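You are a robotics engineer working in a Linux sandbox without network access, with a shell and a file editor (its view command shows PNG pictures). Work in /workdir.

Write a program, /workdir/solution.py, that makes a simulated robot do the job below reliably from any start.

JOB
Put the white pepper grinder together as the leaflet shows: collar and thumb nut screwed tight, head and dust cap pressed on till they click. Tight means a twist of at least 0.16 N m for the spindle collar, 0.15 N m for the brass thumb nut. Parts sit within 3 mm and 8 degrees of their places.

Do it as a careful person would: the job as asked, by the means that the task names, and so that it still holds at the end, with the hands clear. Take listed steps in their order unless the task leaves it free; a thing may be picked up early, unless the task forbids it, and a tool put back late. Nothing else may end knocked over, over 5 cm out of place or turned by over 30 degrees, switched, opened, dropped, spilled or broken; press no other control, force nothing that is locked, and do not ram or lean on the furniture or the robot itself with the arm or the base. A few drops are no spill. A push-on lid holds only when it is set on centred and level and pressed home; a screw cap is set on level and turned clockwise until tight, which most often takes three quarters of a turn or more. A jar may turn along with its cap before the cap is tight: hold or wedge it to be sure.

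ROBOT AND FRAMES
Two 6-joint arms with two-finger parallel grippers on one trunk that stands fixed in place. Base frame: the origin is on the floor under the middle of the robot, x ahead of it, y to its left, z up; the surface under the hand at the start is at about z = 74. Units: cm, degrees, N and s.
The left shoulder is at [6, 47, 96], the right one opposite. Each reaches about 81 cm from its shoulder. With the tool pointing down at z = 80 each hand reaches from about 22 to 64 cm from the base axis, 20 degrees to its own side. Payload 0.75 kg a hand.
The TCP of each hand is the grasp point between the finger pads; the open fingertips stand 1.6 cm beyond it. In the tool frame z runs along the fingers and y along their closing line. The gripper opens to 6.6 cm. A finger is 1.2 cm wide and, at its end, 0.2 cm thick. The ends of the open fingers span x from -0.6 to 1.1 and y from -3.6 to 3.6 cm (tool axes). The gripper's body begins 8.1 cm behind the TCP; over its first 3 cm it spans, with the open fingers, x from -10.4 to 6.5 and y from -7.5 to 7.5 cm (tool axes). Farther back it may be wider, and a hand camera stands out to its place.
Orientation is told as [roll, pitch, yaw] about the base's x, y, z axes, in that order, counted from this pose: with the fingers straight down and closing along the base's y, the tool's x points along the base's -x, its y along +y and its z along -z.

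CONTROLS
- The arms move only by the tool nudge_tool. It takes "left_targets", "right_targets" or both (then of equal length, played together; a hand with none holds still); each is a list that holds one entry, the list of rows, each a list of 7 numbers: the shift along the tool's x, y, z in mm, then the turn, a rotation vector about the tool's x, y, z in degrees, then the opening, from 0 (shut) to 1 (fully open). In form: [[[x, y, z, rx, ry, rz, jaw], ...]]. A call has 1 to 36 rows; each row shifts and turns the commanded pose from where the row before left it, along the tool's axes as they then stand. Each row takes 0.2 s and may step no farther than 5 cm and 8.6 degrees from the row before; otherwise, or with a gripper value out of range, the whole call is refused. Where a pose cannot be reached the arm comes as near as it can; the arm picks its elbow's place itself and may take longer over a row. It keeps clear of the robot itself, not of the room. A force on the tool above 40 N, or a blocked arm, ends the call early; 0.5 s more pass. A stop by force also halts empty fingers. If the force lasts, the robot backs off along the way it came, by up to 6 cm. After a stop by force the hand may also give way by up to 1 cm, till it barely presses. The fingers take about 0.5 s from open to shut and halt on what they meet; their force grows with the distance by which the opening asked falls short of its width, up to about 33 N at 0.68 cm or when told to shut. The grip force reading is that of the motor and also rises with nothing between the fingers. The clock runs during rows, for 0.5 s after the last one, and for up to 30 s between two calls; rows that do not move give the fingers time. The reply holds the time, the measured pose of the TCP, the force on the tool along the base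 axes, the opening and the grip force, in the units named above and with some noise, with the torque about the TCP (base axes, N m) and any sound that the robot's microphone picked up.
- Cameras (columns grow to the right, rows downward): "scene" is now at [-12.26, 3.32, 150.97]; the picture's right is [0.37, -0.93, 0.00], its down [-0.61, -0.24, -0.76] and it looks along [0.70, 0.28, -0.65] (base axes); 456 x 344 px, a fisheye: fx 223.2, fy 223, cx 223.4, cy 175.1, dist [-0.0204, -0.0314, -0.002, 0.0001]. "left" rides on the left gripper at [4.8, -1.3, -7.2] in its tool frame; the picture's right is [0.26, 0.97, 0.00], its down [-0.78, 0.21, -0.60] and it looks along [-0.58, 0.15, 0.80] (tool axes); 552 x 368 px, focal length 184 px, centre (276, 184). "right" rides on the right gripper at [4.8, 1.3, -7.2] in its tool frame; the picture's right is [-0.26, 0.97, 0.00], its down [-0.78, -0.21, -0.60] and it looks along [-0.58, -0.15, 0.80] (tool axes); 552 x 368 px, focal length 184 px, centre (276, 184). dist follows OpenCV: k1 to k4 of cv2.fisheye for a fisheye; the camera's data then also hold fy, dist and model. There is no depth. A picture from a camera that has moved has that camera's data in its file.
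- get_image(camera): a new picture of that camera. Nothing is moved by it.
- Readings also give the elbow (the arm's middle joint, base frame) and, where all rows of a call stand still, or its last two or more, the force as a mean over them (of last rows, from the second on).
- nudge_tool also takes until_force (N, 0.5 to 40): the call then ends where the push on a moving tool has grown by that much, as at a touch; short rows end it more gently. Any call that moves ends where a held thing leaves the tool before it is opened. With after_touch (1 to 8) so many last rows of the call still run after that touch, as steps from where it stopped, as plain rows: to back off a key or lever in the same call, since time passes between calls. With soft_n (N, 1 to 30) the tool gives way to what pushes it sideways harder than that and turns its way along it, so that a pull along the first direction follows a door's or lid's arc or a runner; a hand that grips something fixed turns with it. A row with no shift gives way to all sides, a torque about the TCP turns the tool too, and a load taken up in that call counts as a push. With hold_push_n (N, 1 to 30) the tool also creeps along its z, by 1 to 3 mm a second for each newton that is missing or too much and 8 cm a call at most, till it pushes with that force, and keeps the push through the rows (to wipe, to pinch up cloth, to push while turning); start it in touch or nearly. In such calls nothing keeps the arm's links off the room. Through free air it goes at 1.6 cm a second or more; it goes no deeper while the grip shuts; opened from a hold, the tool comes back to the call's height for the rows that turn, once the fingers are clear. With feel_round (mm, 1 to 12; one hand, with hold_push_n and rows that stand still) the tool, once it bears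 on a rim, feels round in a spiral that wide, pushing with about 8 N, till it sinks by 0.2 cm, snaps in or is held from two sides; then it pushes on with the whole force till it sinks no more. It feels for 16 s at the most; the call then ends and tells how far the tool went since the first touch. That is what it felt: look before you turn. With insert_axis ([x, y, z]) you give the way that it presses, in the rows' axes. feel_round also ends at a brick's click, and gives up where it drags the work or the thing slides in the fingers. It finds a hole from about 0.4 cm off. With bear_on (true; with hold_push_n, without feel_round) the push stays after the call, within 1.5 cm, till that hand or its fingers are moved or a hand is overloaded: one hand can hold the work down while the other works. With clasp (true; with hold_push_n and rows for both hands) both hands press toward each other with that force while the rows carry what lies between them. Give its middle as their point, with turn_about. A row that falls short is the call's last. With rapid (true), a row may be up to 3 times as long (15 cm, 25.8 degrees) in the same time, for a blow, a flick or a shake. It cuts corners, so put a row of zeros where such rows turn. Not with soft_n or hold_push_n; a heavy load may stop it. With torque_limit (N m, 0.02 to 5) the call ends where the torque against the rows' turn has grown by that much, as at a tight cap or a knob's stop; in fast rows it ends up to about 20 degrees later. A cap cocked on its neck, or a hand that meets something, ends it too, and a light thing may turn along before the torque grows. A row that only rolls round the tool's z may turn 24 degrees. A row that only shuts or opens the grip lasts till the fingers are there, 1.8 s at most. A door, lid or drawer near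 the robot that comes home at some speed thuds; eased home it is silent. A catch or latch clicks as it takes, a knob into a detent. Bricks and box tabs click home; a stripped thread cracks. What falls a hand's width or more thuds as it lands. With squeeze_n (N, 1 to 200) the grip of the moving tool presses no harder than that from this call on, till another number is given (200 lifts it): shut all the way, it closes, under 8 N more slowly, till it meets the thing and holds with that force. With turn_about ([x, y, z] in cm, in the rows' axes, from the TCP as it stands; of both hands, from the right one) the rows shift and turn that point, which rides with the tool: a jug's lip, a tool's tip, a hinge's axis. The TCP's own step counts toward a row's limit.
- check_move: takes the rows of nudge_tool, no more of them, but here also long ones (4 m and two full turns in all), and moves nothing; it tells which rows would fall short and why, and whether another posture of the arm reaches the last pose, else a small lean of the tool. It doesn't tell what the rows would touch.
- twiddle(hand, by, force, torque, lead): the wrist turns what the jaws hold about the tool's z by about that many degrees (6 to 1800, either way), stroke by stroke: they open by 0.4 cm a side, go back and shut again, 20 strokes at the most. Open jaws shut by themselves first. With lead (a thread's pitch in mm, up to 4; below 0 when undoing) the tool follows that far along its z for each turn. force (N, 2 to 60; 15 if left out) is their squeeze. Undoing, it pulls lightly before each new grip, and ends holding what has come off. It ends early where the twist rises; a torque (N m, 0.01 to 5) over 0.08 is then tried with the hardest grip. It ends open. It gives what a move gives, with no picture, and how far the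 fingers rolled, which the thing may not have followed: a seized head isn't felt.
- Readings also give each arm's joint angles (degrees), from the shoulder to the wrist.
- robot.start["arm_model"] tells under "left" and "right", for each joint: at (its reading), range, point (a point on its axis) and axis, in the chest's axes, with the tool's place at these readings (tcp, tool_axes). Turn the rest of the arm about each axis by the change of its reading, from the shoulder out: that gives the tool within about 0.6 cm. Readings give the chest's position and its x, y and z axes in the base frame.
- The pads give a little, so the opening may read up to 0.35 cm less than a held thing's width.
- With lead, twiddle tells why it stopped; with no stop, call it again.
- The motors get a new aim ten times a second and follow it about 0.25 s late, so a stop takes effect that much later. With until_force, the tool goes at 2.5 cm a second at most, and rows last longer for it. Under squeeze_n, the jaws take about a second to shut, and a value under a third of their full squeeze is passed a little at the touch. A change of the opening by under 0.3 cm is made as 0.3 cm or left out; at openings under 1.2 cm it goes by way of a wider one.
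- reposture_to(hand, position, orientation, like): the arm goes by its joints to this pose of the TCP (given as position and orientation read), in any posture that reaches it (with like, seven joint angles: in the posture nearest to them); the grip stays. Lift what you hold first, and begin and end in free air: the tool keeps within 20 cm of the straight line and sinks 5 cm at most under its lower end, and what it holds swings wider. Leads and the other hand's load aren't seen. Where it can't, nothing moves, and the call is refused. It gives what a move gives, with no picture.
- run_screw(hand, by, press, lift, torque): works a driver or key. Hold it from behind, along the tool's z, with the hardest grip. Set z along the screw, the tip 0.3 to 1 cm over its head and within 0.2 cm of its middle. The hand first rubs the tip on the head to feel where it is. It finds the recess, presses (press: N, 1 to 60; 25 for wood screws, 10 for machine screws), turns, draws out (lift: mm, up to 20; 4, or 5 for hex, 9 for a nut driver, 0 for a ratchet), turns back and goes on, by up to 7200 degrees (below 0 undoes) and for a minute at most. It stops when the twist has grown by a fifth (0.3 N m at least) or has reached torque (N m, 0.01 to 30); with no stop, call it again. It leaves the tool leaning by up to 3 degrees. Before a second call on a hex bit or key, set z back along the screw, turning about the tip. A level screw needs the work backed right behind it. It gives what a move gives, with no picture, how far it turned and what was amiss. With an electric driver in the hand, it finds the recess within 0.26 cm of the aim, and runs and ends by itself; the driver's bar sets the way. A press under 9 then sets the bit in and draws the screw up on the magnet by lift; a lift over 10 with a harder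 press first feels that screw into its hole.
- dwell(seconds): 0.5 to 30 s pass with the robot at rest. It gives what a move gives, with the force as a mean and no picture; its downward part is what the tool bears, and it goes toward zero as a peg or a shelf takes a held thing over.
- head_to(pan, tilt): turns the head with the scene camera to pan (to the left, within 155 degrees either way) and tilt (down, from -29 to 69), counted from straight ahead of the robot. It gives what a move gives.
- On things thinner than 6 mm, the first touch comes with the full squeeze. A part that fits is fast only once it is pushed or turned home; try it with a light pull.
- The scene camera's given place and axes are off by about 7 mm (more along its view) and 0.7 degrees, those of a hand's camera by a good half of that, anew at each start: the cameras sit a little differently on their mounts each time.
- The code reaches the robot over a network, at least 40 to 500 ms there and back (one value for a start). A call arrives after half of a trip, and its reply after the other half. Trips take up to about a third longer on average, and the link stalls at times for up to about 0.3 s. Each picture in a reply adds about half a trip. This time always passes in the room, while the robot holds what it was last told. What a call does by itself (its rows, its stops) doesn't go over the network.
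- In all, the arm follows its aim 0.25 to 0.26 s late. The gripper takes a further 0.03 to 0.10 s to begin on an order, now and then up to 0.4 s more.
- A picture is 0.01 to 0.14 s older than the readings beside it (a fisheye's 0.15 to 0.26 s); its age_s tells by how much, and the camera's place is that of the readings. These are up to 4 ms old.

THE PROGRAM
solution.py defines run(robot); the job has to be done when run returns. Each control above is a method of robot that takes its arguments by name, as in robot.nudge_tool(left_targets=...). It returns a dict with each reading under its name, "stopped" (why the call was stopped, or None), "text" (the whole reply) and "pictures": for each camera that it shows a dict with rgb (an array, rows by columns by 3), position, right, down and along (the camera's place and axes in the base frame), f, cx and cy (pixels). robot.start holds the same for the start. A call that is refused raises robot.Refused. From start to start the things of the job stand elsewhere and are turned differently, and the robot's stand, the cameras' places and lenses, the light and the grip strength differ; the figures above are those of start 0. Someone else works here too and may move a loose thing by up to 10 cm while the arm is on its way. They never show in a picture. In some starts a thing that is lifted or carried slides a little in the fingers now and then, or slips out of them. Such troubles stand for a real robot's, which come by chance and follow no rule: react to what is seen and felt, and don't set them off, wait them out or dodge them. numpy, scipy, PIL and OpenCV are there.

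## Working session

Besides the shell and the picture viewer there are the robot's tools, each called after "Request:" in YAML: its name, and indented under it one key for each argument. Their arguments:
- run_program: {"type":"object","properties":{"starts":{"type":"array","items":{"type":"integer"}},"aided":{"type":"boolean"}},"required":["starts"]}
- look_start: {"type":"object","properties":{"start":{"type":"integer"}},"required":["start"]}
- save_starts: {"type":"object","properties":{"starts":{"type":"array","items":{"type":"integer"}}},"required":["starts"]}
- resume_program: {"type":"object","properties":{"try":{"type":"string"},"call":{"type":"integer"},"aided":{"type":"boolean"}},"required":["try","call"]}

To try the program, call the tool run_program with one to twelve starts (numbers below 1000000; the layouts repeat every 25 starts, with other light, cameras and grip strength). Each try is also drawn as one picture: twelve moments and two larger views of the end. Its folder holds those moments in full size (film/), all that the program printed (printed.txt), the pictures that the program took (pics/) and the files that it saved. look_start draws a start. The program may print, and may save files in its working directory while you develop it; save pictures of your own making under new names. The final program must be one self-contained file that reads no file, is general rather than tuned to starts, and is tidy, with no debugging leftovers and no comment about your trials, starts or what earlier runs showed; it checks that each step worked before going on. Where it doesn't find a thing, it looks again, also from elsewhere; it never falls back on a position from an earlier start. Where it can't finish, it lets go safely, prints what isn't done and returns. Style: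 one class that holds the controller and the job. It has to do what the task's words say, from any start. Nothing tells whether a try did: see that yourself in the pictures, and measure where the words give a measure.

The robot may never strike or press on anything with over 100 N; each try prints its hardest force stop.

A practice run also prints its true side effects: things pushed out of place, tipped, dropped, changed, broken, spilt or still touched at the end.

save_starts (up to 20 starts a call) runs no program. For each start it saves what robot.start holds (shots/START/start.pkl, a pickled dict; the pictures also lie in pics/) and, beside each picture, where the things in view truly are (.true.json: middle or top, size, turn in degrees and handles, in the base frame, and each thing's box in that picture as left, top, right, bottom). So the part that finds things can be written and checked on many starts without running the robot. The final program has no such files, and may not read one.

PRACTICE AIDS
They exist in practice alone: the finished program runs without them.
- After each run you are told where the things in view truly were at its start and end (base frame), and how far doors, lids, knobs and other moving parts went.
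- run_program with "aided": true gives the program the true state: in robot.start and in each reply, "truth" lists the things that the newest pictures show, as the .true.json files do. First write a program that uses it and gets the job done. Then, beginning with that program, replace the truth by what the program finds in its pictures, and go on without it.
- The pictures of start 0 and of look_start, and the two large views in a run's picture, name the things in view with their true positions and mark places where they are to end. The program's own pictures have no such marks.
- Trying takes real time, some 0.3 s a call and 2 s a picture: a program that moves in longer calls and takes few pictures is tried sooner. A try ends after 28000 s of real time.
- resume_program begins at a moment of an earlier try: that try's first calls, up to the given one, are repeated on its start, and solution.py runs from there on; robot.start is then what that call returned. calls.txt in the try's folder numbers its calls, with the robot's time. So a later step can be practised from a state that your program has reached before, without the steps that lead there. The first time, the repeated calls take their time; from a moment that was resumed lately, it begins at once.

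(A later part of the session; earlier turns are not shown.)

```bash
cd /workdir && cat dev/p0.py dev/p1.py
```

```text
# Each part is a body of revolution: its outline (radius, height), the corners of the
# outline that show as rings, and the corners at which a side that shows begins.
SHAPES = {
    "jar": dict(patch=(2.5, 5.5), outline=[(0, 0.42), (2.17, 0.42), (2.24, 7.7), (0, 7.7)], rings=[1, 2], sides=[1], grain=0.13),
    "collar": dict(patch=(2.5, 1.5), outline=[(0, 0), (2.5, 0), (2.51, 1.92), (2.0, 1.98), (2.03, 2.63), (1.12, 2.72), (1.16, 2.97),
                            (0.27, 3.0), (0.27, 6.7), (0, 6.7)], rings=[1, 2, 4, 6, 8], sides=[1, 3, 7]),
    "spring": dict(patch=(0.65, 0.5), outline=[(0.5, 0.02), (0.62, 0.02), (0.62, 0.95), (0.5, 0.95)], rings=[1, 2], sides=[1], grain=0.06,
                   coils=[(0.46, 0.05), (0.6, 0.28), (0.6, 0.5), (0.6, 0.72), (0.46, 0.92)]),
    "cone": dict(patch=(1.1, 1.0), outline=[(0.43, 0), (0.85, 0), (1.1, 0.75), (1.08, 1.6), (0.31, 1.6), (0.31, 0.5), (0.43, 0.5)], rings=[0, 1, 3, 4], sides=[1, 2]),
    "ring": dict(patch=(1.75, 1.1), outline=[(1.32, 0), (1.75, 0), (1.75, 2.2), (1.32, 2.2)], rings=[0, 1, 2, 3], sides=[1]),
    "head": dict(patch=(2.5, 1.9), outline=[(2.18, 0), (2.48, 0), (2.52, 2.52), (2.27, 2.6), (2.2, 3.55), (1.33, 3.58), (1.33, 3.2), (2.0, 3.2)],
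                 rings=[0, 1, 2, 4, 5], sides=[1, 3]),
    "nut": dict(patch=(1.2, 0.8), outline=[(0.34, 0.03), (1.22, 0.03), (1.23, 1.13), (0.9, 1.52), (0, 1.52), (0, 1.1), (0.34, 1.1)], rings=[0, 1, 2, 3], sides=[1]),
    "cap": dict(patch=(2.6, 1.8), outline=[(2.41, 0), (2.6, 0), (2.6, 3.02), (0, 3.02), (0, 2.85), (2.41, 2.85)], rings=[0, 1, 2, 5], sides=[1]),
}

# The finger on the tool's +y side, with y counted from its inner face.
FINGER_HULL = [(0.92, 0.0, 1.62), (-0.15, -0.03, 1.58), (0.92, 0.2, 1.65), (-0.15, 0.25, 1.6),
               (2.1, 0.53, -3.9), (2.15, 2.9, -3.9), (-2.2, 0.5, -4.0), (-2.2, 3.0, -4.0),
               (2.1, 0.8, -8.0), (2.1, 3.2, -8.0), (-3.0, 0.8, -8.0), (-3.0, 3.2, -8.0)]
FINGER_EDGES = [((0.9, 0.02, 1.55), (-0.067, 0.002, 1.482), 5),
                ((-0.067, 0.002, 1.482), (-2.066, 0.546, -4.0), 20),
                ((0.863, 0.154, 1.6), (1.611, 1.683, -2.0), 14)]

# Boxes that enclose the hand, in tool axes; the fingers' y counts from their inner face.
FINGER_BOXES = [((-0.6, 0, 0), (1.1, 0.9, 1.6)), ((-1.4, 0, -2), (1.8, 1.9, 0)), ((-3, 0, -8.1), (3.8, 3.2, -2))]
BODY_BOXES = [((-3.5, -7.5, -13), (3.8, 7.5, -8.1)), ((-10.4, -2.5, -14), (0, 2.5, -8.1)), ((0, -3.2, -11), (6.5, 3.2, -6.2)),
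              ((-3.5, -3.5, -24), (3.5, 3.5, -13))]

# Width at the grip, least height of the fingertips over the part's lowest point, how far
# behind the tips the part's axis crosses the pads, and the height of its waist.
GRIPS = {"jar": (5.0, 4.6, 1.2, 5.0), "collar": (5.0, 0.4, 0.6, 1.0), "spring": (1.3, 0.2, 0.4, 0.5),
         "cone": (2.2, 0.4, 0.6, 1.0), "ring": (3.5, 0.4, 0.6, 1.1), "head": (5.0, 0.5, 0.7, 1.3),
         "nut": (2.4, 0.25, 0.4, 0.6), "cap": (5.2, 0.6, 0.7, 1.5)}
LEANS = (20, 25, 30, 12, 38, 0, 46, -15, -30)
JAR_LEANS = (45, 52, 40, 60, 68, 76)
# Leans for a part that has to be turned over, and the tilts at which a part can lie.
TUMBLE_LEANS = (46, -38, 30, -20, 15, 0)
TILTS = {"jar": (), "collar": (90, 115), "spring": (90,), "cone": (90, 180), "ring": (90,),
         "head": (90, 180), "nut": (90, 180), "cap": (90, 180)}

# Heights of a part's foot over the jar's: where it comes to rest by itself, and where it is home.
HEIGHTS = {"collar": (9.1, 8.28), "spring": (11.35, 11.35), "cone": (12.45, 12.45), "ring": (11.15, 11.15),
           "head": (10.8, 10.28), "nut": (14.58, 13.98), "cap": (13.1, 12.88)}
# Heights of the edges that a part's foot has to pass on its way down.
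ENTRIES = {"collar": [9.75], "spring": [15.0], "cone": [15.0], "ring": [15.0],
           "head": [15.0, 10.95], "nut": [15.0], "cap": [15.55, 13.9]}
# Opening of the fingers that press a snap fit home from above.
SNAP_FITS = {"head": 3.3, "cap": 2.6}
# Degrees of one stroke of the wrist, and of all strokes at the most.
THREADS = {"collar": (140, 1300), "nut": (290, 3400)}
SPINDLE_TOP = 15.0
CRUISE = 94.0
PAD_MIDDLE = 0.35
FINGERTIP = 1.6
WORK_SPOT = np.array([33.0, 0.0, TABLE])
FREE_SPOTS = [(33, 19), (32, 24), (30, 15), (30, 29), (27, 21), (36, 15)]
ROBOT_FRONT = np.mgrid[17.5:18, -60:60:1.5, 76:85:2].reshape(3, -1).T
PLAN = np.moveaxis(np.mgrid[19:76:0.3, -60:60:0.3], 0, -1)

SEARCH_ORDER = ("head", "nut", "collar", "jar", "ring", "cone", "cap", "spring")
SEARCH_PLACES = [(55, 24), (54, 4), (60, 34), (40, 18), (30, 6), (66, 12), (27, 24), (42, 38), (62, 50), (26, 44)]
LEAST_SCORE = {"jar": 0.16, "spring": 0.22}
LEAST_AGREEMENT = 0.18
LEAST_CLARITY = {"spring": 0.1}
LEAST_QUALITY = {"jar": 0.13, "collar": 0.25, "spring": 0.26}
# How far a part on the stack may seem off in height, and tilted.
SLACK = {"spring": (0.7, 18), "cone": (0.35, 8), "ring": (0.35, 6), "head": (0.3, 3.5)}
SLIDE = np.array([0.15, 0.02, 0.15, 0.7, 3.0, 0])
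# Swing of the hand for each look at a part on the stack, and how much more may be amiss by then.
SECOND_LOOKS = [(None, [0, 0, 0.1, 0, 0, 0]), (25, [0, 0, 0.4, 2, 2, 0]), (-25, [0.1, 0.1, 0.8, 3, 3, 0]), (0, [0.3, 0.3, 1.5, 8, 8, 0])]
FIRM_TWIST = 0.27
LEAST_TWIST = 0.17
"""Assembles the pepper grinder: jar, collar, spring, cone, ring, head, nut, cap.

Units are cm, degrees, N and N m. Frames are 4 x 4 matrices. The arms' readings
are a few degrees off, so one Kalman filter holds the calibration of both arms and
cameras together with the places of all parts; it is fed with the edges that the
hand cameras see.
"""
import cv2
import numpy as np
from scipy.spatial import ConvexHull
from scipy.spatial.transform import Rotation

HANDS = ("left", "right")
SIDE = {"left": 1, "right": -1}
OTHER = {"left": "right", "right": "left"}
JOINTS = [0, 1, 3, 4, 5, 6]
RAD = np.pi / 180
TOOL_DOWN = np.diag([-1.0, 1.0, -1.0])
FULL_OPENING = 6.6
TABLE = 74.0
TRAY_FLOOR = 74.4
TRAY_RIM = 75.4

# Standard deviations of each arm's calibration terms before anything is seen.
CALIBRATION = {
    "base": [0.6, 0.6, 0.6, 0.4, 0.4, 0.4],
    "joint": [0.5, 0.5, 0.5, 2.5, 2.5, 2.5],
    "sag": [0.4, 0.4, 0.6],
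    "local": [0.08, 0.08, 0.08, 0.2, 0.2, 0.2],
    "mount": [0.5, 0.5, 0.5, 0.45, 0.45, 0.45],
}
CAMERA_PLACE = np.array([4.83, -1.28, -7.25])
CAMERA_AXES = np.array([[0.2565, 0.9666, 0], [-0.7757, 0.206, -0.5966], [-0.5767, 0.1528, 0.8025]])

# A joint rests at its aim + middle -/+ half, by the way it came.
PLAY_MIDDLE = [0, 1.4, 0.35, 0, 0.1, 0]
PLAY_HALF = [0.12, 1.22, 0.47, 0.15, 0.25, 0.12]
STIFFNESS = np.array([0.6, 3.0, 2.6, 0.15, 0.45, 0.15])  # N m a degree

#@SHAPES

class Trouble(Exception):
    """A step has not worked."""


def turn(vector):
    """Rotation matrix of a rotation vector in degrees."""
    return cv2.Rodrigues(np.asarray(vector, float) * RAD)[0]


def turn_vector(matrix):
    return Rotation.from_matrix(matrix).as_rotvec(degrees=True)


def frame(position=(0, 0, 0), axes=np.eye(3)):
    matrix = np.eye(4)
    matrix[:3, :3], matrix[:3, 3] = axes, position
    return matrix


def small_motion(six):
    return frame(six[:3], turn(six[3:]))


def inverse(matrix):
    return frame(-matrix[:3, :3].T @ matrix[:3, 3], matrix[:3, :3].T)


def carry(matrix, points):
    return np.asarray(points) @ matrix[:3, :3].T + matrix[:3, 3]


def shifted(matrix, shift):
    return frame(shift) @ matrix


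def twists(matrix):
    """World twists of unit shifts along, and turns about, the axes of a frame."""
    axes = matrix[:3, :3]
    moments = np.cross(matrix[:3, 3], axes.T).T
    return np.block([[axes, moments * RAD], [np.zeros((3, 3)), axes * RAD]])


def leaning(position, yaw, lean):
    """Tool frame whose fingers lean from straight down toward the heading yaw."""
    return frame(position, turn([0, 0, yaw]) @ turn([0, -lean, 0]) @ TOOL_DOWN)


def unit(vectors):
    return vectors / (np.linalg.norm(vectors, axis=-1, keepdims=True) + 1e-9)


def ramp(values, low, high):
    return np.clip((values - low) / (high - low), 0, 1)


def circle(radius, height, count):
    angles = np.linspace(0, 2 * np.pi, count, endpoint=False)
    return np.c_[radius * np.cos(angles), radius * np.sin(angles), np.full(count, height)]


def disc(radius):
    return cv2.getStructuringElement(cv2.MORPH_ELLIPSE, (2 * radius + 1,) * 2)


def lowest(name, pose):
    """Height of a part's lowest point."""
    radius, height = np.transpose(SHAPES[name]["outline"])
    return pose[2, 3] + ((height - height.min()) * pose[2, 2] - radius * np.hypot(*pose[:2, 2])).min()


def waist(name, pose):
    return carry(pose, [0, 0, GRIPS[name][3]])


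def resting(name, place, tilt=0, yaw=0):
    """Pose of a part that rests on the ground, its waist over a place and its top tilted toward yaw."""
    pose = frame(axes=turn([0, 0, yaw]) @ turn([0, tilt, 0]))
    return shifted(pose, np.subtract(place, [*waist(name, pose)[:2], lowest(name, pose)]))


def ways_to_rest(name, place):
    return [resting(name, place, tilt, yaw) for tilt in (0, *TILTS[name]) for yaw in range(0, 360 if tilt % 180 else 1, 30)]


def lying(pose):
    return abs(pose[2, 2]) < 0.7


def on_ground(pose, slack):
    """Spread of a pose that may be shifted and turned on level ground."""
    return [0.05, slack, slack, 25 * slack, 2, 0] if lying(pose) else [slack, slack, 0.02, 0.1, 0.1, 0]


def yaw_and_lean(tool):
    """Undoes leaning()."""
    yaw = np.arctan2(-tool[0, 1], tool[1, 1]) / RAD
    ahead, _, up = turn([0, 0, -yaw]) @ tool[:3, 2]
    return yaw, np.arctan2(ahead, -up) / RAD


def project(view, points):
    """Pixels of points in the camera's frame, and which of them lie in the picture."""
    pixels = points[..., :2] / points[..., 2:].clip(0.1) * view["f"] + view["centre"]
    inside = (pixels > 4) & (pixels < np.array(view["rgb"].shape[1::-1]) - 5)
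    return pixels, inside.all(-1) & (points[..., 2] > 1)


def sample(image, pixels):
    grid = np.asarray(pixels, np.float32).reshape(len(pixels), -1, 2)
    values = cv2.remap(image, grid, None, cv2.INTER_LINEAR, borderMode=cv2.BORDER_REPLICATE)
    return values.reshape(pixels.shape[:-1] + image.shape[2:])


class GrinderAssembly:
    def __init__(self, robot):
        self.robot = robot
        self.reading = start = robot.start
        self.slots, spread = {}, []
        for key, values in ([((h, k), v) for h in HANDS for k, v in CALIBRATION.items()]
                            + [(name, [0] * 6) for name in SHAPES]):
            self.slots[key] = slice(len(spread), len(spread) + len(values))
            spread += values
        self.state = np.zeros(len(spread))
        self.cov = np.diag(np.square(spread))
        self.model = {h: self.read_model(h) for h in HANDS}
        self.joints = {h: self.read_joints(h, self.read_pose(h)) for h in HANDS}
        self.aim = {h: self.read_pose(h) for h in HANDS}
        self.opening = {h: start[h + "_grip_width"] for h in HANDS}
        self.play = {h: np.array([PLAY_MIDDLE, PLAY_HALF]) for h in HANDS}
        self.lens, self.camera_bias = {}, {}
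        for hand in HANDS:
            mirror = np.array([1, SIDE[hand], 1])
            axes = CAMERA_AXES * mirror * np.array([[SIDE[hand]], [1], [1]])
            self.lens[hand] = frame(CAMERA_PLACE * mirror, Rotation.from_matrix(axes.T).as_matrix())
            self.camera_bias[hand] = (start["pictures"][hand]["position"]
                                      - (self.read_pose(hand) @ self.lens[hand])[:3, 3])
        self.seen_at = dict(self.joints)
        self.parent, self.anchor = {}, {}
        self.lost, self.unsure, self.missed, self.decoys = set(), set(), set(), []
        self.white, self.rims = {}, np.zeros(PLAN.shape[:2], bool)
        self.finger = ConvexHull(FINGER_HULL).equations
        self.solid = {}
        for name, shape in SHAPES.items():
            corners = [(r if r else -1, z + 0.5) for r, z in shape["outline"]]
            solid = cv2.fillPoly(np.zeros((550, 150), np.uint8), [np.int32(np.round(np.multiply(corners, 50)))], 1)
            self.solid[name] = cv2.erode(solid, np.ones((3, 3), np.uint8))
        self.sounds, self.done = [], []

    # ------------------------------------------------------------ kinematics

    def read_model(self, hand):
        model = self.reading["arm_model"][hand]
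        chest = frame(self.reading["chest position"], np.transpose(self.reading["chest axes"]))
        axes = Rotation.from_matrix(np.transpose(model["tool_axes"])).as_matrix()
        return {"at": np.array(model["at"])[JOINTS],
                "range": np.array(model["range"])[JOINTS],
                "point": carry(chest, model["point"])[JOINTS],
                "axis": unit(np.array(model["axis"])[JOINTS] @ chest[:3, :3].T),
                "tool": chest @ frame(model["tcp"], axes)}

    def read_pose(self, hand):
        axes = Rotation.from_euler("xyz", self.reading[hand + "_orientation"], degrees=True)
        return frame(self.reading[hand + "_position"], axes.as_matrix() @ TOOL_DOWN)

    def read_joints(self, hand, pose):
        """The joint readings, refined with the more finely read pose."""
        return self.joints_for(hand, pose, np.array(self.reading[hand + "_joint angles"])[JOINTS])

    def chain(self, hand, joints, base=np.eye(4)):
        """Tool frame of the nominal arm and the world twists of its joints."""
        model, link = self.model[hand], base
        axes, points = [], []
        for axis, point, angle in zip(model["axis"], model["point"], joints - model["at"]):
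            axes.append(link[:3, :3] @ axis)
            points.append(carry(link, point))
            rotation = turn(axis * angle)
            link = link @ frame(point - rotation @ point, rotation)
        return link @ model["tool"], np.hstack([np.cross(points, axes), axes]).T * RAD

    def joints_for(self, hand, pose, joints):
        """Joint angles near the given ones at which the arm reads this pose."""
        for _ in range(4):
            tool, jacobian = self.chain(hand, joints)
            jacobian[:3] += np.cross(jacobian[3:].T, tool[:3, 3]).T
            jacobian[3:] *= 20
            miss = np.r_[pose[:3, 3] - tool[:3, 3], 20 * RAD * turn_vector(pose[:3, :3] @ tool[:3, :3].T)]
            joints = joints + np.linalg.solve(jacobian.T @ jacobian + 2e-3 * np.eye(6), jacobian.T @ miss)
        return joints

    def term(self, *key):
        return self.state[self.slots[key]]

    def calibrated(self, hand, joints):
        """True tool frame, its twists per joint and its twists per term of the state."""
        shoulder = frame(self.model[hand]["point"][1])
        base = shoulder @ small_motion(self.term(hand, "base")) @ inverse(shoulder)
        pitches = np.array([joints[1], joints[1] + joints[2] - 90, joints[1] + joints[2] + joints[4] - 90])
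        loads = np.array([np.sin(pitches[0] * RAD), np.cos(pitches[1] * RAD), np.cos(pitches[2] * RAD)])
        bent = joints + self.term(hand, "joint")
        bent[[1, 2, 4]] += loads * self.term(hand, "sag")
        tool, per_joint = self.chain(hand, bent, base)
        tool = tool @ small_motion(self.term(hand, "local"))
        per_term = np.zeros((6, len(self.state)))
        per_term[:, self.slots[hand, "base"]] = twists(shoulder)
        per_term[:, self.slots[hand, "joint"]] = per_joint
        per_term[:, self.slots[hand, "sag"]] = per_joint[:, [1, 2, 4]] * loads
        per_term[:, self.slots[hand, "local"]] = twists(tool)
        return tool, per_joint, per_term

    def tool(self, hand):
        return self.calibrated(hand, self.joints[hand])[0]

    def solve(self, hand, pose, joints, offset=np.eye(4)):
        """Joint angles that bring tool @ offset to the pose, or None.

        Near a straight wrist the heading gives way, so that the forearm does not spin.
        """
        low, high = self.model[hand]["range"].T + [[4], [-4]]
        weights = np.array([1, 1, 1, 20, 20, 2])
        for _ in range(40):
            tool, jacobian, _ = self.calibrated(hand, joints)
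            place = tool @ offset
            jacobian[:3] += np.cross(jacobian[3:].T, place[:3, 3]).T
            miss = np.r_[pose[:3, 3] - place[:3, 3], RAD * turn_vector(pose[:3, :3] @ place[:3, :3].T)]
            calm = RAD * np.exp(-(joints[4] / 18) ** 2)
            rows = np.vstack([jacobian * weights[:, None], calm * np.eye(6)[3]])
            miss = np.r_[miss * weights, -calm * joints[3]]
            step = np.linalg.solve(rows.T @ rows + 2e-5 * np.eye(6), rows.T @ miss)
            largest = np.abs(step).max()
            joints = np.clip(joints + step * 15 / max(15, largest), low, high)
            if largest < 0.01:
                break
        return joints if np.abs(miss[:5]).max() < 0.05 else None

    def heading(self, hand, point):
        """Direction from the shoulder to a point."""
        x, y = np.asarray(point)[:2] - self.model[hand]["point"][1][:2]
        return np.arctan2(y, x) / RAD

    # ---------------------------------------------------------------- motion

    def call(self, control, **arguments):
        self.reading = getattr(self.robot, control)(**arguments)
        for hand in HANDS:
            self.joints[hand] = self.read_joints(hand, self.read_pose(hand))
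        self.sounds += [line for line in self.reading["text"].splitlines() if line.startswith("heard")]
        return self.reading

    def send(self, hand, aims, settle=2, **options):
        """Leads the commanded pose through the aims; tells whether it was stopped on the way."""
        rows, jaw = [], float(np.clip(self.opening[hand] / FULL_OPENING, 0, 1))
        for aim in aims:
            step = inverse(self.aim[hand]) @ aim
            vector = turn_vector(step[:3, :3])
            count = int(max(np.linalg.norm(step[:3, 3]) / 4.5, np.linalg.norm(vector) / 8)) + 1
            for i in range(count):
                shift = turn(-vector * i / count) @ step[:3, 3] * 10
                rows.append((np.r_[shift, vector] / count).tolist() + [jaw])
            self.aim[hand] = aim
        rows += [[0, 0, 0, 0, 0, 0, jaw]] * settle
        for first in range(0, len(rows), 36):
            reply = self.call("nudge_tool", **{hand + "_targets": [rows[first:first + 36]]}, **options)
            if reply["stopped"]:
                self.aim[hand] = self.read_pose(hand)
                break
            if "out of reach" in reply["text"]:
                self.sync(hand)
                break
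        self.check_grip(hand)
        return bool(reply["stopped"]) or "out of reach" in reply["text"]

    def reposture(self, hand, pose, joints):
        """Goes by the joints to a commanded pose; tells whether the robot agreed to."""
        angles = Rotation.from_matrix(pose[:3, :3] @ TOOL_DOWN).as_euler("xyz", degrees=True)
        try:
            self.call("reposture_to", hand=hand, position=pose[:3, 3].tolist(), orientation=angles.tolist(),
                      like=np.insert(joints, 2, 0).tolist())
        except self.robot.Refused:
            return False
        self.aim[hand] = self.read_pose(hand) if self.reading["stopped"] else pose
        return True

    def sync(self, hand):
        """Makes the commanded pose the one that is read."""
        self.aim[hand] = self.read_pose(hand)
        self.reposture(hand, self.aim[hand], self.joints[hand])

    def path(self, hand, pose, step, offset):
        """Joint angles along the straight way from here to the pose."""
        joints = self.joints[hand]
        here = self.tool(hand) @ offset
        shift, vector = pose[:3, 3] - here[:3, 3], turn_vector(pose[:3, :3] @ here[:3, :3].T)
        count = int(max(np.linalg.norm(shift) / step, np.linalg.norm(vector) / 6)) + 1
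        path = []
        for share in np.arange(1, count + 1) / count:
            between = frame(here[:3, 3] + share * shift, turn(share * vector) @ here[:3, :3])
            joints = self.solve(hand, between, joints, offset)
            if joints is None:
                raise Trouble(f"the {hand} hand cannot reach {np.round(pose[:3, 3])}")
            path.append(joints)
        return path

    def follow(self, hand, path, learn=True, **options):
        """Follows a joint path, aiming each joint ahead by its play."""
        middle, half = self.play[hand]
        held = self.joints[hand]
        aimed = self.joints_for(hand, self.aim[hand], held)
        aims, travel = [], np.zeros(6)
        for joints in path:
            moves = np.abs(joints - held) > 0.03
            way = np.sign(joints - held)
            travel = np.where(moves, np.where(way * travel > 0, travel, 0) + joints - held, travel)
            aimed = np.where(moves, joints - middle + way * half, aimed)
            held = np.where(moves, joints, held)
            aims.append(self.chain(hand, aimed)[0])
        stopped = self.send(hand, aims, **options)
        if learn and not stopped:
            miss = np.clip(self.joints[hand] - held, -1, 1) * (travel != 0)
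            middle += 0.45 * miss
            half -= 0.04 * miss * np.sign(travel)
        return stopped

    def move(self, hand, pose, step=2.0, within=None, offset=np.eye(4)):
        """Moves tool @ offset straight to the pose through free air, correcting until within reach."""
        for _ in range(4):
            stopped = self.follow(hand, self.path(hand, pose, step, offset))
            miss = np.linalg.norm((self.tool(hand) @ offset - pose)[:3, 3])
            if stopped:
                step = min(step, 0.7)
            elif within is None or miss < within:
                return
        if miss > 1:
            raise Trouble(f"the {hand} hand does not get to {np.round(pose[:3, 3])}")

    def set_opening(self, hand, width, **options):
        self.opening[hand] = width
        self.send(hand, [], settle=3, **options)
        return self.reading[hand + "_grip_width"]
```

```bash
cd /workdir && cat dev/p2.py
```

```text
    # -------------------------------------------------------------- estimates

    def thing(self, name):
        """Frame of a part or of a tool, and its twists per term of the state."""
        if name in HANDS:
            tool, _, per_term = self.calibrated(name, self.joints[name])
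            return tool, per_term
        if self.parent[name]:
            base, per_term = self.thing(self.parent[name])
        else:
            base, per_term = np.eye(4), np.zeros((6, len(self.state)))
        pose = base @ self.anchor[name] @ small_motion(self.state[self.slots[name]])
        per_term[:, self.slots[name]] = twists(pose)
        return pose, per_term

    def pose(self, name):
        return self.thing(name)[0]

    def root(self, name):
        """The part that a part is mounted on, or that part itself."""
        return self.root(self.parent[name]) if self.parent[name] in SHAPES else name

    def fallen(self, name):
        return self.pose(name)[2, 2] < 0.7

    def footing(self, name):
        """A part's frame, or a level frame under it if it is not upright."""
        pose = self.pose(name)
        return frame([*waist(name, pose)[:2], lowest(name, pose)]) if self.fallen(name) else pose

    def known(self):
        return [name for name in self.parent if self.root(name) not in self.lost]

    def held(self, hand):
        return next((name for name in self.parent if self.parent[name] == hand), None)

    def camera(self, hand):
        tool, per_term = self.thing(hand)
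        mount = self.lens[hand]
        lens = tool @ frame(mount[:3, 3]) @ small_motion(self.term(hand, "mount"))
        per_term[:, self.slots[hand, "mount"]] = twists(lens)
        return lens @ frame(axes=mount[:3, :3]), per_term

    def assume(self, name, pose, spread, parent=None):
        """Begins the estimate of a part anew, fixed to the world, a tool or another part."""
        self.anchor[name] = inverse(self.pose(parent)) @ pose if parent else pose
        self.parent[name] = parent
        self.lost.discard(name)
        slot = self.slots[name]
        self.state[slot], self.cov[slot], self.cov[:, slot] = 0, 0, 0
        self.cov[slot, slot] = np.diag(np.square(spread))

    def stand(self, name, spread=0.3):
        """Takes a part as standing on the table, near where it was thought to be."""
        self.assume(name, frame([*self.pose(name)[:2, 3], TABLE]), [spread, spread, 0.02, 0.1, 0.1, 0])

    def loosen(self, name, spread):
        slot = self.slots[name]
        self.cov[slot, slot] += np.diag(np.square(spread))

    def age(self, hand):
        """Lets the local part of the calibration fade with the way that the arm has gone."""
        way = np.linalg.norm((self.joints[hand] - self.seen_at[hand]) * [1, 1, 0.7, 0.5, 0.5, 0.3])
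        kept = np.exp(-way / 25)
        slot = self.slots[hand, "local"]
        self.state[slot] *= kept
        self.cov[slot] *= kept
        self.cov[:, slot] *= kept
        self.cov[slot, slot] += np.diag(np.square(CALIBRATION["local"])) * (1 - kept ** 2)
        self.seen_at[hand] = self.joints[hand]

    # ---------------------------------------------------------------- seeing

    def picture(self, hand):
        shot = self.robot.get_image(camera=hand)["pictures"][hand]
        axes = Rotation.from_matrix(np.transpose([shot["right"], shot["down"], shot["along"]])).as_matrix()
        read = frame(shot["position"] - self.camera_bias[hand], axes) @ inverse(self.lens[hand])
        self.joints[hand] = self.joints_for(hand, read, self.joints[hand])
        for each in HANDS:
            self.age(each)
        view = {"hand": hand, "f": shot["f"], "centre": np.array([shot["cx"], shot["cy"]]) - 0.5,
                "rgb": np.asarray(shot["rgb"], np.float32), "blurred": {}}
        view["rgb"] = view["rgb"] * (128 / self.table_colour(view))
        soft = self.blurred(view, 0.8)
        yellow = (soft[..., :2].min(2) - soft[..., 2]) / (soft.max(2) + 15)
        view["corns"] = dict(view, rgb=500 * yellow.clip(0.03, 0.22)[..., None], blurred={})
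        return view

    def table_colour(self, view):
        """Colour of the bare table in this camera, by which its pictures are balanced."""
        hand = view["hand"]
        camera = self.camera(hand)[0]
        points = np.mgrid[20:72:1.0, -45:45:1.0, TABLE:TABLE + 1].reshape(3, -1).T
        pixels, seen = project(view, carry(inverse(camera), points))
        seen[seen] = ~self.behind_fingers(points[seen], camera[:3, 3])
        if seen.sum() > 50:
            colours = sample(view["rgb"], pixels[seen])
            grey = (colours.min(1) > 0.66 * colours.max(1)) & (colours[:, 1] > 0.5 * np.percentile(colours[:, 1], 90))
            if grey.sum() > 300 or hand not in self.white:
                self.white[hand] = np.median(colours[grey], axis=0)
        return self.white.get(hand, np.full(3, 128, np.float32))

    def blurred(self, view, sigma):
        sigma = round(sigma * 2.5) / 2.5
        if sigma not in view["blurred"]:
            view["blurred"][sigma] = cv2.GaussianBlur(view["rgb"], (0, 0), sigma).reshape(view["rgb"].shape)
        return view["blurred"][sigma]

    def behind_fingers(self, points, eye):
        hidden = np.zeros(len(points), bool)
        for hand in HANDS:
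            to_tool = inverse(self.tool(hand))
            gap = np.array([0, self.reading[hand + "_grip_width"] / 2, 0])
            for mirror in ([1, 1, 1], [1, -1, 1]):
                near = self.finger[:, :3] @ (carry(to_tool, eye) * mirror - gap) + self.finger[:, 3]
                far = (carry(to_tool, points) * mirror - gap) @ self.finger[:, :3].T + self.finger[:, 3]
                crossing = near / (near - far + 1e-12)
                enter = np.where(far < near, crossing, 0).max(1).clip(0)
                leave = np.where(far > near, crossing, 1).min(1).clip(None, 1)
                hidden |= enter < leave
        return hidden

    def behind_part(self, name, pose, points, eye, or_before=False):
        """Which points a part at this pose hides from the eye."""
        points, eye = carry(inverse(pose), points), carry(inverse(pose), eye)
        radius, height = np.max(SHAPES[name]["outline"], axis=0)
        reach, rays = np.hypot(radius, height / 2), unit(eye - points)
        along = (([0, 0, height / 2] - points) * rays).sum(1)
        steps = along[:, None] + np.arange(-reach, reach, 0.06)
        trace = points[:, None] + rays[:, None] * steps[..., None]
        cells = np.stack([np.hypot(trace[..., 0], trace[..., 1]), trace[..., 2] + 0.5], -1) * 50
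        solid = cv2.remap(self.solid[name], cells.astype(np.float32), None, cv2.INTER_NEAREST)
        return ((solid > 0) & ((steps > 0.04) | or_before)).any(1)

    def visible(self, view, name, pose, points, outline_only=False):
        """Which points of a part, given in its own frame, the camera can see."""
        camera = self.camera(view["hand"])[0]
        points = carry(pose, points)
        seen = project(view, carry(inverse(camera), points))[1]
        seen &= ~self.behind_fingers(points, camera[:3, 3])
        for other in {name, *self.known()}:
            if seen.any():
                place = pose if other == name else self.pose(other)
                seen[seen] = ~self.behind_part(other, place, points[seen], camera[:3, 3], outline_only and other == name)
        return seen

    def edges(self, view, name, pose, more_rings=()):
        """Points and tangents of a part's visible edges, in its own frame."""
        shape = SHAPES[name]
        outline = np.array(shape["outline"], float)
        eye = carry(inverse(pose), self.camera(view["hand"])[0][:3, 3])
        per_cm = view["f"] / np.linalg.norm(eye) / 3
        points, tangents = [], []
        for radius, height in [*outline[shape["rings"]], *more_rings]:
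            points.append(circle(radius, height, int(np.clip(2 * np.pi * radius * per_cm, 12, 64))))
            tangents.append(unit(np.cross([0, 0, 1], points[-1])))
        for corner in shape["sides"]:
            (radius, height), (widening, rise) = outline[corner], outline[corner + 1] - outline[corner]
            cosine = (radius + widening / rise * (eye[2] - height)) / np.hypot(*eye[:2])
            if abs(cosine) < 0.95:
                count = int(np.clip(rise * per_cm * np.hypot(*eye[:2]) / np.linalg.norm(eye), 2, 14))
                for angle in np.arctan2(eye[1], eye[0]) + np.arccos(cosine) * np.array([-1, 1]):
                    outward = np.array([np.cos(angle), np.sin(angle), 0])
                    side = outward * widening + [0, 0, rise]
                    points.append(outward * radius + [0, 0, height] + np.outer((np.arange(count) + 0.5) / count, side))
                    tangents.append(np.tile(unit(side), (count, 1)))
        points, tangents = np.vstack(points), np.vstack(tangents)
        seen = self.visible(view, name, pose, points, outline_only=name == "jar")
        return points[seen], tangents[seen]

    def edge_geometry(self, view, relative, points, tangents):
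        """Pixels and normals of edge points, and their shift per small motion of the thing."""
        local = carry(relative, points)
        pixels = project(view, local)[0]
        along = unit(project(view, local + 0.01 * tangents @ relative[:3, :3].T)[0] - pixels)
        normals = np.c_[-along[:, 1], along[:, 0]]
        slope = np.c_[normals, -(normals * local[:, :2]).sum(1) / local[:, 2]] * view["f"] / local[:, 2:]
        slope = slope @ relative[:3, :3]
        return pixels, normals, np.c_[slope, np.cross(points, slope) * RAD]

    def edge_offsets(self, view, pixels, normals, window, sigma):
        """Distance along each normal to the likeliest edge in the picture, and its weight."""
        steps = np.arange(-window - 1, window + 1.01, 0.5)
        lines = pixels[:, None] + normals[:, None] * steps[:, None]
        beside = 2 * sigma * np.c_[normals[:, 1], -normals[:, 0]][:, None]
        profile = sum(sample(self.blurred(view, sigma), lines + k * beside) for k in (-1, 0, 1)) / 3
        contrast = np.linalg.norm(profile[:, 2:] - profile[:, :-2], axis=2) * sigma / 0.8
        before, here, after, steps = contrast[:, :-2], contrast[:, 1:-1], contrast[:, 2:], steps[2:-2]
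        merit = ((here >= after) & (here > before)) * np.minimum(here, 25) * np.exp(-(steps / window) ** 2)
        best = np.arange(len(pixels)), merit.argmax(1)
        refine = (before - after)[best] / ((before - 2 * here + after)[best] - 1e-9)
        offsets = steps[best[1]] + 0.25 * refine.clip(-1, 1)
        weights = (merit[best] > 2) * np.minimum(here[best] / 12, 1) / (1 + (4 * offsets / window) ** 2)
        return offsets, weights

    def best_match(self, view, relative, points, tangents, cov, sigma):
        """Searches the poses that the covariance allows for the one whose edges show best."""
        image = self.blurred(view, max(sigma, 1.2))
        normals = self.edge_geometry(view, relative, points, tangents)[1]
        values, vectors = np.linalg.eigh(cov)
        root = vectors * np.sqrt(values.clip(0))
        random = np.random.default_rng(0)
        draws = np.vstack([np.zeros(6), 1.4 * random.standard_normal((1500, 6))])
        for scatter in (0.45, 0.25, 0.12, 0):
            motions = draws @ root.T
            moved = points + motions[:, None, :3] + np.cross(motions[:, None, 3:] * RAD, points)
            pixels = project(view, carry(relative, moved))[0]
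            contrast = np.linalg.norm(sample(image, pixels + normals) - sample(image, pixels - normals), axis=2)
            merit = (contrast / (contrast + 14)).mean(1) - 0.004 * (draws ** 2).sum(1)
            elite = draws[np.argsort(-merit)[:12]]
            draws = np.vstack([elite, np.repeat(elite, 30, 0) + scatter * random.standard_normal((360, 6))])
        return root @ elite[0]

    def refine(self, view, relative, edges_at, motion, cov, sigma):
        """Fits a thing's small motion to the edges; gives it, its information and the fit's quality."""
        for window in (4, 3, 3, 2, 2):
            if window != 3:
                points, tangents = edges_at(motion)
            if len(points) < 10:
                return motion, np.zeros((6, 6)), np.zeros(6), 0
            pixels, normals, slope = self.edge_geometry(view, relative @ small_motion(motion), points, tangents)
            offsets, weights = self.edge_offsets(view, pixels, normals, window * max(1, sigma / 1.4), sigma)
            information = slope.T @ (slope * weights[:, None]) / sigma ** 2
            pull = slope.T @ (offsets * weights) / sigma ** 2 + information @ motion
            motion = cov @ np.linalg.solve(np.eye(6) + information @ cov, pull)
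        return motion, information, pull, weights.mean()

    def relation(self, hand, name):
        """A thing's frame in a camera's, and its small motion per term of the state."""
        (pose, thing_terms), (camera, camera_terms) = self.thing(name), self.camera(hand)
        return inverse(camera) @ pose, np.linalg.solve(twists(pose), thing_terms - camera_terms)

    def absorb(self, per_term, information, pull, floor):
        """Kalman update by a measured small motion, known no better than the floor allows."""
        spread = per_term @ self.cov @ per_term.T + np.diag(np.square(floor))
        gain = self.cov @ per_term.T @ np.linalg.inv(np.eye(6) + information @ spread)
        self.state += gain @ pull
        self.cov -= gain @ information @ per_term @ self.cov
        self.cov = (self.cov + self.cov.T) / 2

    def calibrate_mount(self, view):
        """Finds the camera's place on the hand from the outline of the open fingers."""
        hand, points, tangents, inside = view["hand"], [], [], []
        gap = np.array([0, self.reading[hand + "_grip_width"] / 2, 0])
        for mirror in ([1, 1, 1], [1, -1, 1]):
            for first, last, count in FINGER_EDGES:
                side = np.subtract(last, first)
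                points.append((first + gap + np.outer((np.arange(count) + 0.7) / (count + 0.4), side)) * mirror)
                tangents.append(np.tile(unit(side) * mirror, (count, 1)))
                inside.append(np.tile((gap + [0, 0.3, 0]) * mirror, (count, 1)))
        points, tangents, inside = np.vstack(points), np.vstack(tangents), np.vstack(inside)
        relative = self.relation(hand, hand)[0]
        pixels, normals, _ = self.edge_geometry(view, relative, points, tangents)
        normals *= np.sign(((pixels - project(view, carry(relative, inside))[0]) * normals).sum(1))[:, None]
        brightness, shift = np.log(self.blurred(view, 0.8).mean(2) + 10), np.zeros(3)
        for step, count, width in ((0.12, 13, 2.5), (0.04, 4, 1.5)):
            shifts = shift + step * np.mgrid[(slice(-count, count + 1),) * 3].reshape(3, -1).T
            pixels = project(view, carry(relative, points + shifts[:, None]))[0]
            contrast = sample(brightness, pixels + width * normals) - sample(brightness, pixels - width * normals)
            shift = shifts[contrast.clip(-0.2, 0.5).mean(1).argmax()]
        self.term(hand, "mount")[:3] -= shift
        relative, per_term = self.relation(hand, hand)
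        _, information, pull, quality = self.refine(view, relative, lambda motion: (points, tangents), np.zeros(6),
                                                    per_term @ self.cov @ per_term.T, 0.8)
        self.absorb(per_term, information, pull, [0.01, 0.01, 0.02, 0.2, 0.2, 0.2])
        return quality

    def measure(self, view, name, pose=None, spread=None):
        """Fits a part's edges near its estimate, or near a given pose; None if too little of it can show."""
        view = view["corns"] if name == "jar" else view
        if pose is None:
            pose, (relative, per_term) = self.pose(name), self.relation(view["hand"], name)
        else:
            relative, per_term = inverse(self.camera(view["hand"])[0]) @ pose, None
        cov = per_term @ self.cov @ per_term.T if spread is None else np.diag(np.square(spread))
        points, tangents = self.edges(view, name, pose)
        if len(points) < (30 if self.parent.get(name) == OTHER[view["hand"]] else 14):
            return None
        distance = np.linalg.norm(relative[:3, 3])
        sigma = max(0.8, SHAPES[name].get("grain", 0) * view["f"] / distance)
        floor = np.array([0.002 * distance] * 3 + [0.7, 0.7, 0]) * sigma / 0.8
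        cov = cov + np.diag(floor ** 2)
        motion = self.best_match(view, relative, points, tangents, cov, sigma)
        motion, information, pull, quality = self.refine(
            view, relative, lambda motion: self.edges(view, name, pose @ small_motion(motion)), motion, cov, sigma)
        return {"quality": quality, "surprise": motion @ np.linalg.solve(cov + 1e-9 * np.eye(6), motion),
                "pose": pose @ small_motion(motion), "update": (per_term, information, pull, floor)}

    def measure_resting(self, view, name, guess):
        """Fits a part that rests on the ground as in a guess; gives the fit's quality and pose."""
        fit = self.measure(view, name, guess, on_ground(guess, 0.2 + 0.2 * SHAPES[name]["patch"][0]))
        if not fit:
            return 0, guess
        place = [*waist(name, fit["pose"])[:2], lowest(name, guess)]
        yaw = np.arctan2(fit["pose"][1, 2], fit["pose"][0, 2]) / RAD if lying(guess) else 0
        return fit["quality"], resting(name, place, np.arccos(guess[2, 2].clip(-1, 1)) / RAD, yaw)

    def agreement(self, view, name, pose):
        """From -1 to 1 for each visible edge point of a part, how well the picture's lines run along it."""
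        coils = SHAPES[name].get("coils", ())
        points, tangents = self.edges(view, name, pose, coils)
        if len(points) < 10:
            return np.zeros(1)
        pixels, normals, _ = self.edge_geometry(view, inverse(self.camera(view["hand"])[0]) @ pose, points, tangents)
        down, right = np.gradient(self.blurred(view, 0.4 if coils else 0.8), axis=(0, 1))
        tensor = np.dstack([product.mean(2) for product in (right ** 2, down ** 2, right * down)])
        (xx, yy, xy), (x, y) = sample(cv2.GaussianBlur(tensor, (0, 0), 1), pixels).T, normals.T
        return ((xx - yy) * (x ** 2 - y ** 2) + 4 * xy * x * y) / (xx + yy + 10)

    def hollow(self, view, name, pose):
        """From -1 to 1, how dark the opening in a part's foot is, as far as it faces the camera."""
        relative = inverse(self.camera(view["hand"])[0]) @ pose
        pixels = project(view, carry(relative, circle(SHAPES[name]["outline"][0][0] / 2, 0, 12)))[0]
        facing = max(0, unit(relative[:3, 3]) @ relative[:3, 2])
        return facing * (1 - 2 * ramp(sample(view["rgb"], pixels).max(1).mean() / (0.25 + facing), 55, 112))

    # -------------------------------------------------------------- searching

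    def trays(self, view):
        """Mask of the teal and the purple tray, with all that stands on them."""
        if "trays" not in view:
            soft = self.blurred(view, 1.2)
            red, green, blue = np.moveaxis(soft / (soft.max(2, keepdims=True) + 25), 2, 0)
            view["trays"] = np.zeros(red.shape, np.uint8)
            for coloured in (np.minimum(green, blue) - red > 0.17, (blue - green > 0.15) & (red - green > 0.04)):
                coloured = cv2.morphologyEx(np.uint8(coloured), cv2.MORPH_OPEN, np.ones((3, 3)))
                patches = cv2.findContours(coloured, cv2.RETR_EXTERNAL, cv2.CHAIN_APPROX_SIMPLE)[0]
                patches = [patch for patch in patches if cv2.contourArea(patch) > 250]
                if patches:
                    cv2.fillConvexPoly(view["trays"], cv2.convexHull(np.vstack(patches)), 1)
        return view["trays"]

    def plan_view(self, view, image, height):
        """A level grid over the table, an image's values on it, and where the camera sees it."""
        camera = self.camera(view["hand"])[0]
        grid = np.dstack([PLAN, np.full(PLAN.shape[:2], height)])
        pixels, seen = project(view, carry(inverse(camera), grid))
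        seen &= np.linalg.norm(grid - camera[:3, 3], axis=2) < 42
        seen[seen] = ~self.behind_fingers(grid[seen], camera[:3, 3])
        return grid, sample(image, pixels) * seen, seen

    def map_rims(self, view):
        """Notes where the trays' rims run, as far as the picture shows it."""
        _, low, seen_low = self.plan_view(view, self.trays(view), TABLE + 0.5)
        _, high, seen_high = self.plan_view(view, self.trays(view), TRAY_RIM)
        seen = cv2.erode(np.uint8(seen_low & seen_high), np.ones((9, 9))) > 0
        inside = low & high
        self.rims[seen] = (inside > cv2.erode(inside, np.ones((5, 5))))[seen]

    def likeness(self, view, name):
        """How much each pixel has the colour of a part."""
        soft = self.blurred(view, 0.8)
        bright = soft.max(2) + 15
        if name == "head":
            return ramp((soft[..., 0] - soft[..., 1:].max(2)) / bright, 0.15, 0.35)
        if name in ("nut", "jar"):
            yellow = (soft[..., :2].min(2) - soft[..., 2]) / bright
            return ramp(yellow, 0.15, 0.35) if name == "nut" else ramp(yellow, 0.06, 0.15)
        grey = 1 - ramp(np.ptp(soft, axis=2) / bright, 0.15, 0.3)
        if name == "collar":
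            return grey * (1 - ramp(bright, 60, 85))
        # The other parts are as grey as the table: there they show only by their sharp edges.
        fine = np.log(bright) - cv2.GaussianBlur(np.log(bright), (0, 0), 2)
        fine = np.sqrt(cv2.GaussianBlur(fine ** 2, (0, 0), 1))
        sharp = ramp(fine / max(0.008, 2.5 * np.median(fine)), 1, 2.5)
        sharp *= cv2.erode(np.uint8((grey > 0.5) & (bright > 50)), disc(5))
        reach = int(2.1 * SHAPES[name]["patch"][0] ** 2) + 3
        filled = cv2.erode(cv2.dilate(sharp, disc(reach)), disc(reach + 2))
        return grey * np.maximum(filled, cv2.erode(self.trays(view), np.ones((5, 5))))

    def blobs(self, view, name, likeness):
        """Places on the table where the picture has a patch of a part's colour and size."""
        radius, middle = SHAPES[name]["patch"]
        camera = self.camera(view["hand"])[0]
        grid, plan, seen = self.plan_view(view, likeness, TRAY_FLOOR + middle)
        plan = cv2.GaussianBlur(plan, (0, 0), radius / 0.45) - cv2.GaussianBlur(plan, (0, 0), radius / 0.2)
        peaks = (plan == cv2.dilate(plan, np.ones((7, 7)))) & (plan > 0.1) & seen
        places = grid[peaks][np.argsort(-plan[peaks])]
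        for decoy in self.decoys:
            places = places[np.linalg.norm(places[:, :2] - decoy, axis=1) > 1.5]
        for other in self.known():
            if other != name and len(places):
                pose = self.pose(other)
                apart = np.linalg.norm(places[:, :2] - pose[:2, 3], axis=1) > SHAPES[other]["patch"][0] + radius / 2
                places = places[(apart | (pose[2, 3] > 79)) & ~self.behind_part(other, pose, places, camera[:3, 3])]
        return places[:5]

    def colour_match(self, view, name, pose, likeness):
        """By how much a part's surface has more of its colour than the ground around it, if both show."""
        camera = self.camera(view["hand"])[0]
        outline = np.array(SHAPES[name]["outline"], float)
        shares = np.array([[0.25], [0.75]])
        faces = np.vstack([a + shares * (b - a) for a, b in zip(outline, np.roll(outline, -1, 0)) if a[0] + b[0] > 0.6])
        inside = np.vstack([circle(radius, height, int(6 + 6 * radius)) for radius, height in faces])
        middle = carry(pose, [0, 0, outline[:, 1].max() / 2])
        around = middle * [1, 1, 0] + circle(SHAPES[name]["patch"][0] + 0.9, TRAY_FLOOR, 24)
        everything = np.vstack([carry(pose, inside)[::4], around])
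        free = project(view, carry(inverse(camera), everything))[1] & ~self.behind_fingers(everything, camera[:3, 3])
        values = []
        for points in (inside, carry(inverse(pose), around)):
            points = carry(pose, points[self.visible(view, name, pose, points)])
            if len(points) < 6:
                return 0
            values.append(sample(likeness, project(view, carry(inverse(camera), points))[0]))
        return (values[0].mean() - np.sqrt(np.mean(values[1] ** 2))) * ramp(free.mean(), 0.6, 0.95)

    def support(self, view, place):
        """Height of the ground under a place."""
        pixels = project(view, carry(inverse(self.camera(view["hand"])[0]), [[*place[:2], TRAY_RIM - 0.5]]))[0]
        return TRAY_FLOOR if sample(self.trays(view), pixels).all() else TABLE

    def spot(self, view, name):
        """The best pose for a part anywhere in a picture, and its score."""
        likeness = self.likeness(view, name)
        best = 0, None
        for place in self.blobs(view, name, likeness):
            guesses = ways_to_rest(name, [*place[:2], TABLE if name == "jar" else self.support(view, place)])
            for guess in guesses if name in self.unsure else guesses[:1]:
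                quality, pose = self.measure_resting(view, name, guess)
                score = quality and quality * self.colour_match(view, name, pose, likeness)
                if score > best[0]:
                    best = score, pose
        return best
```

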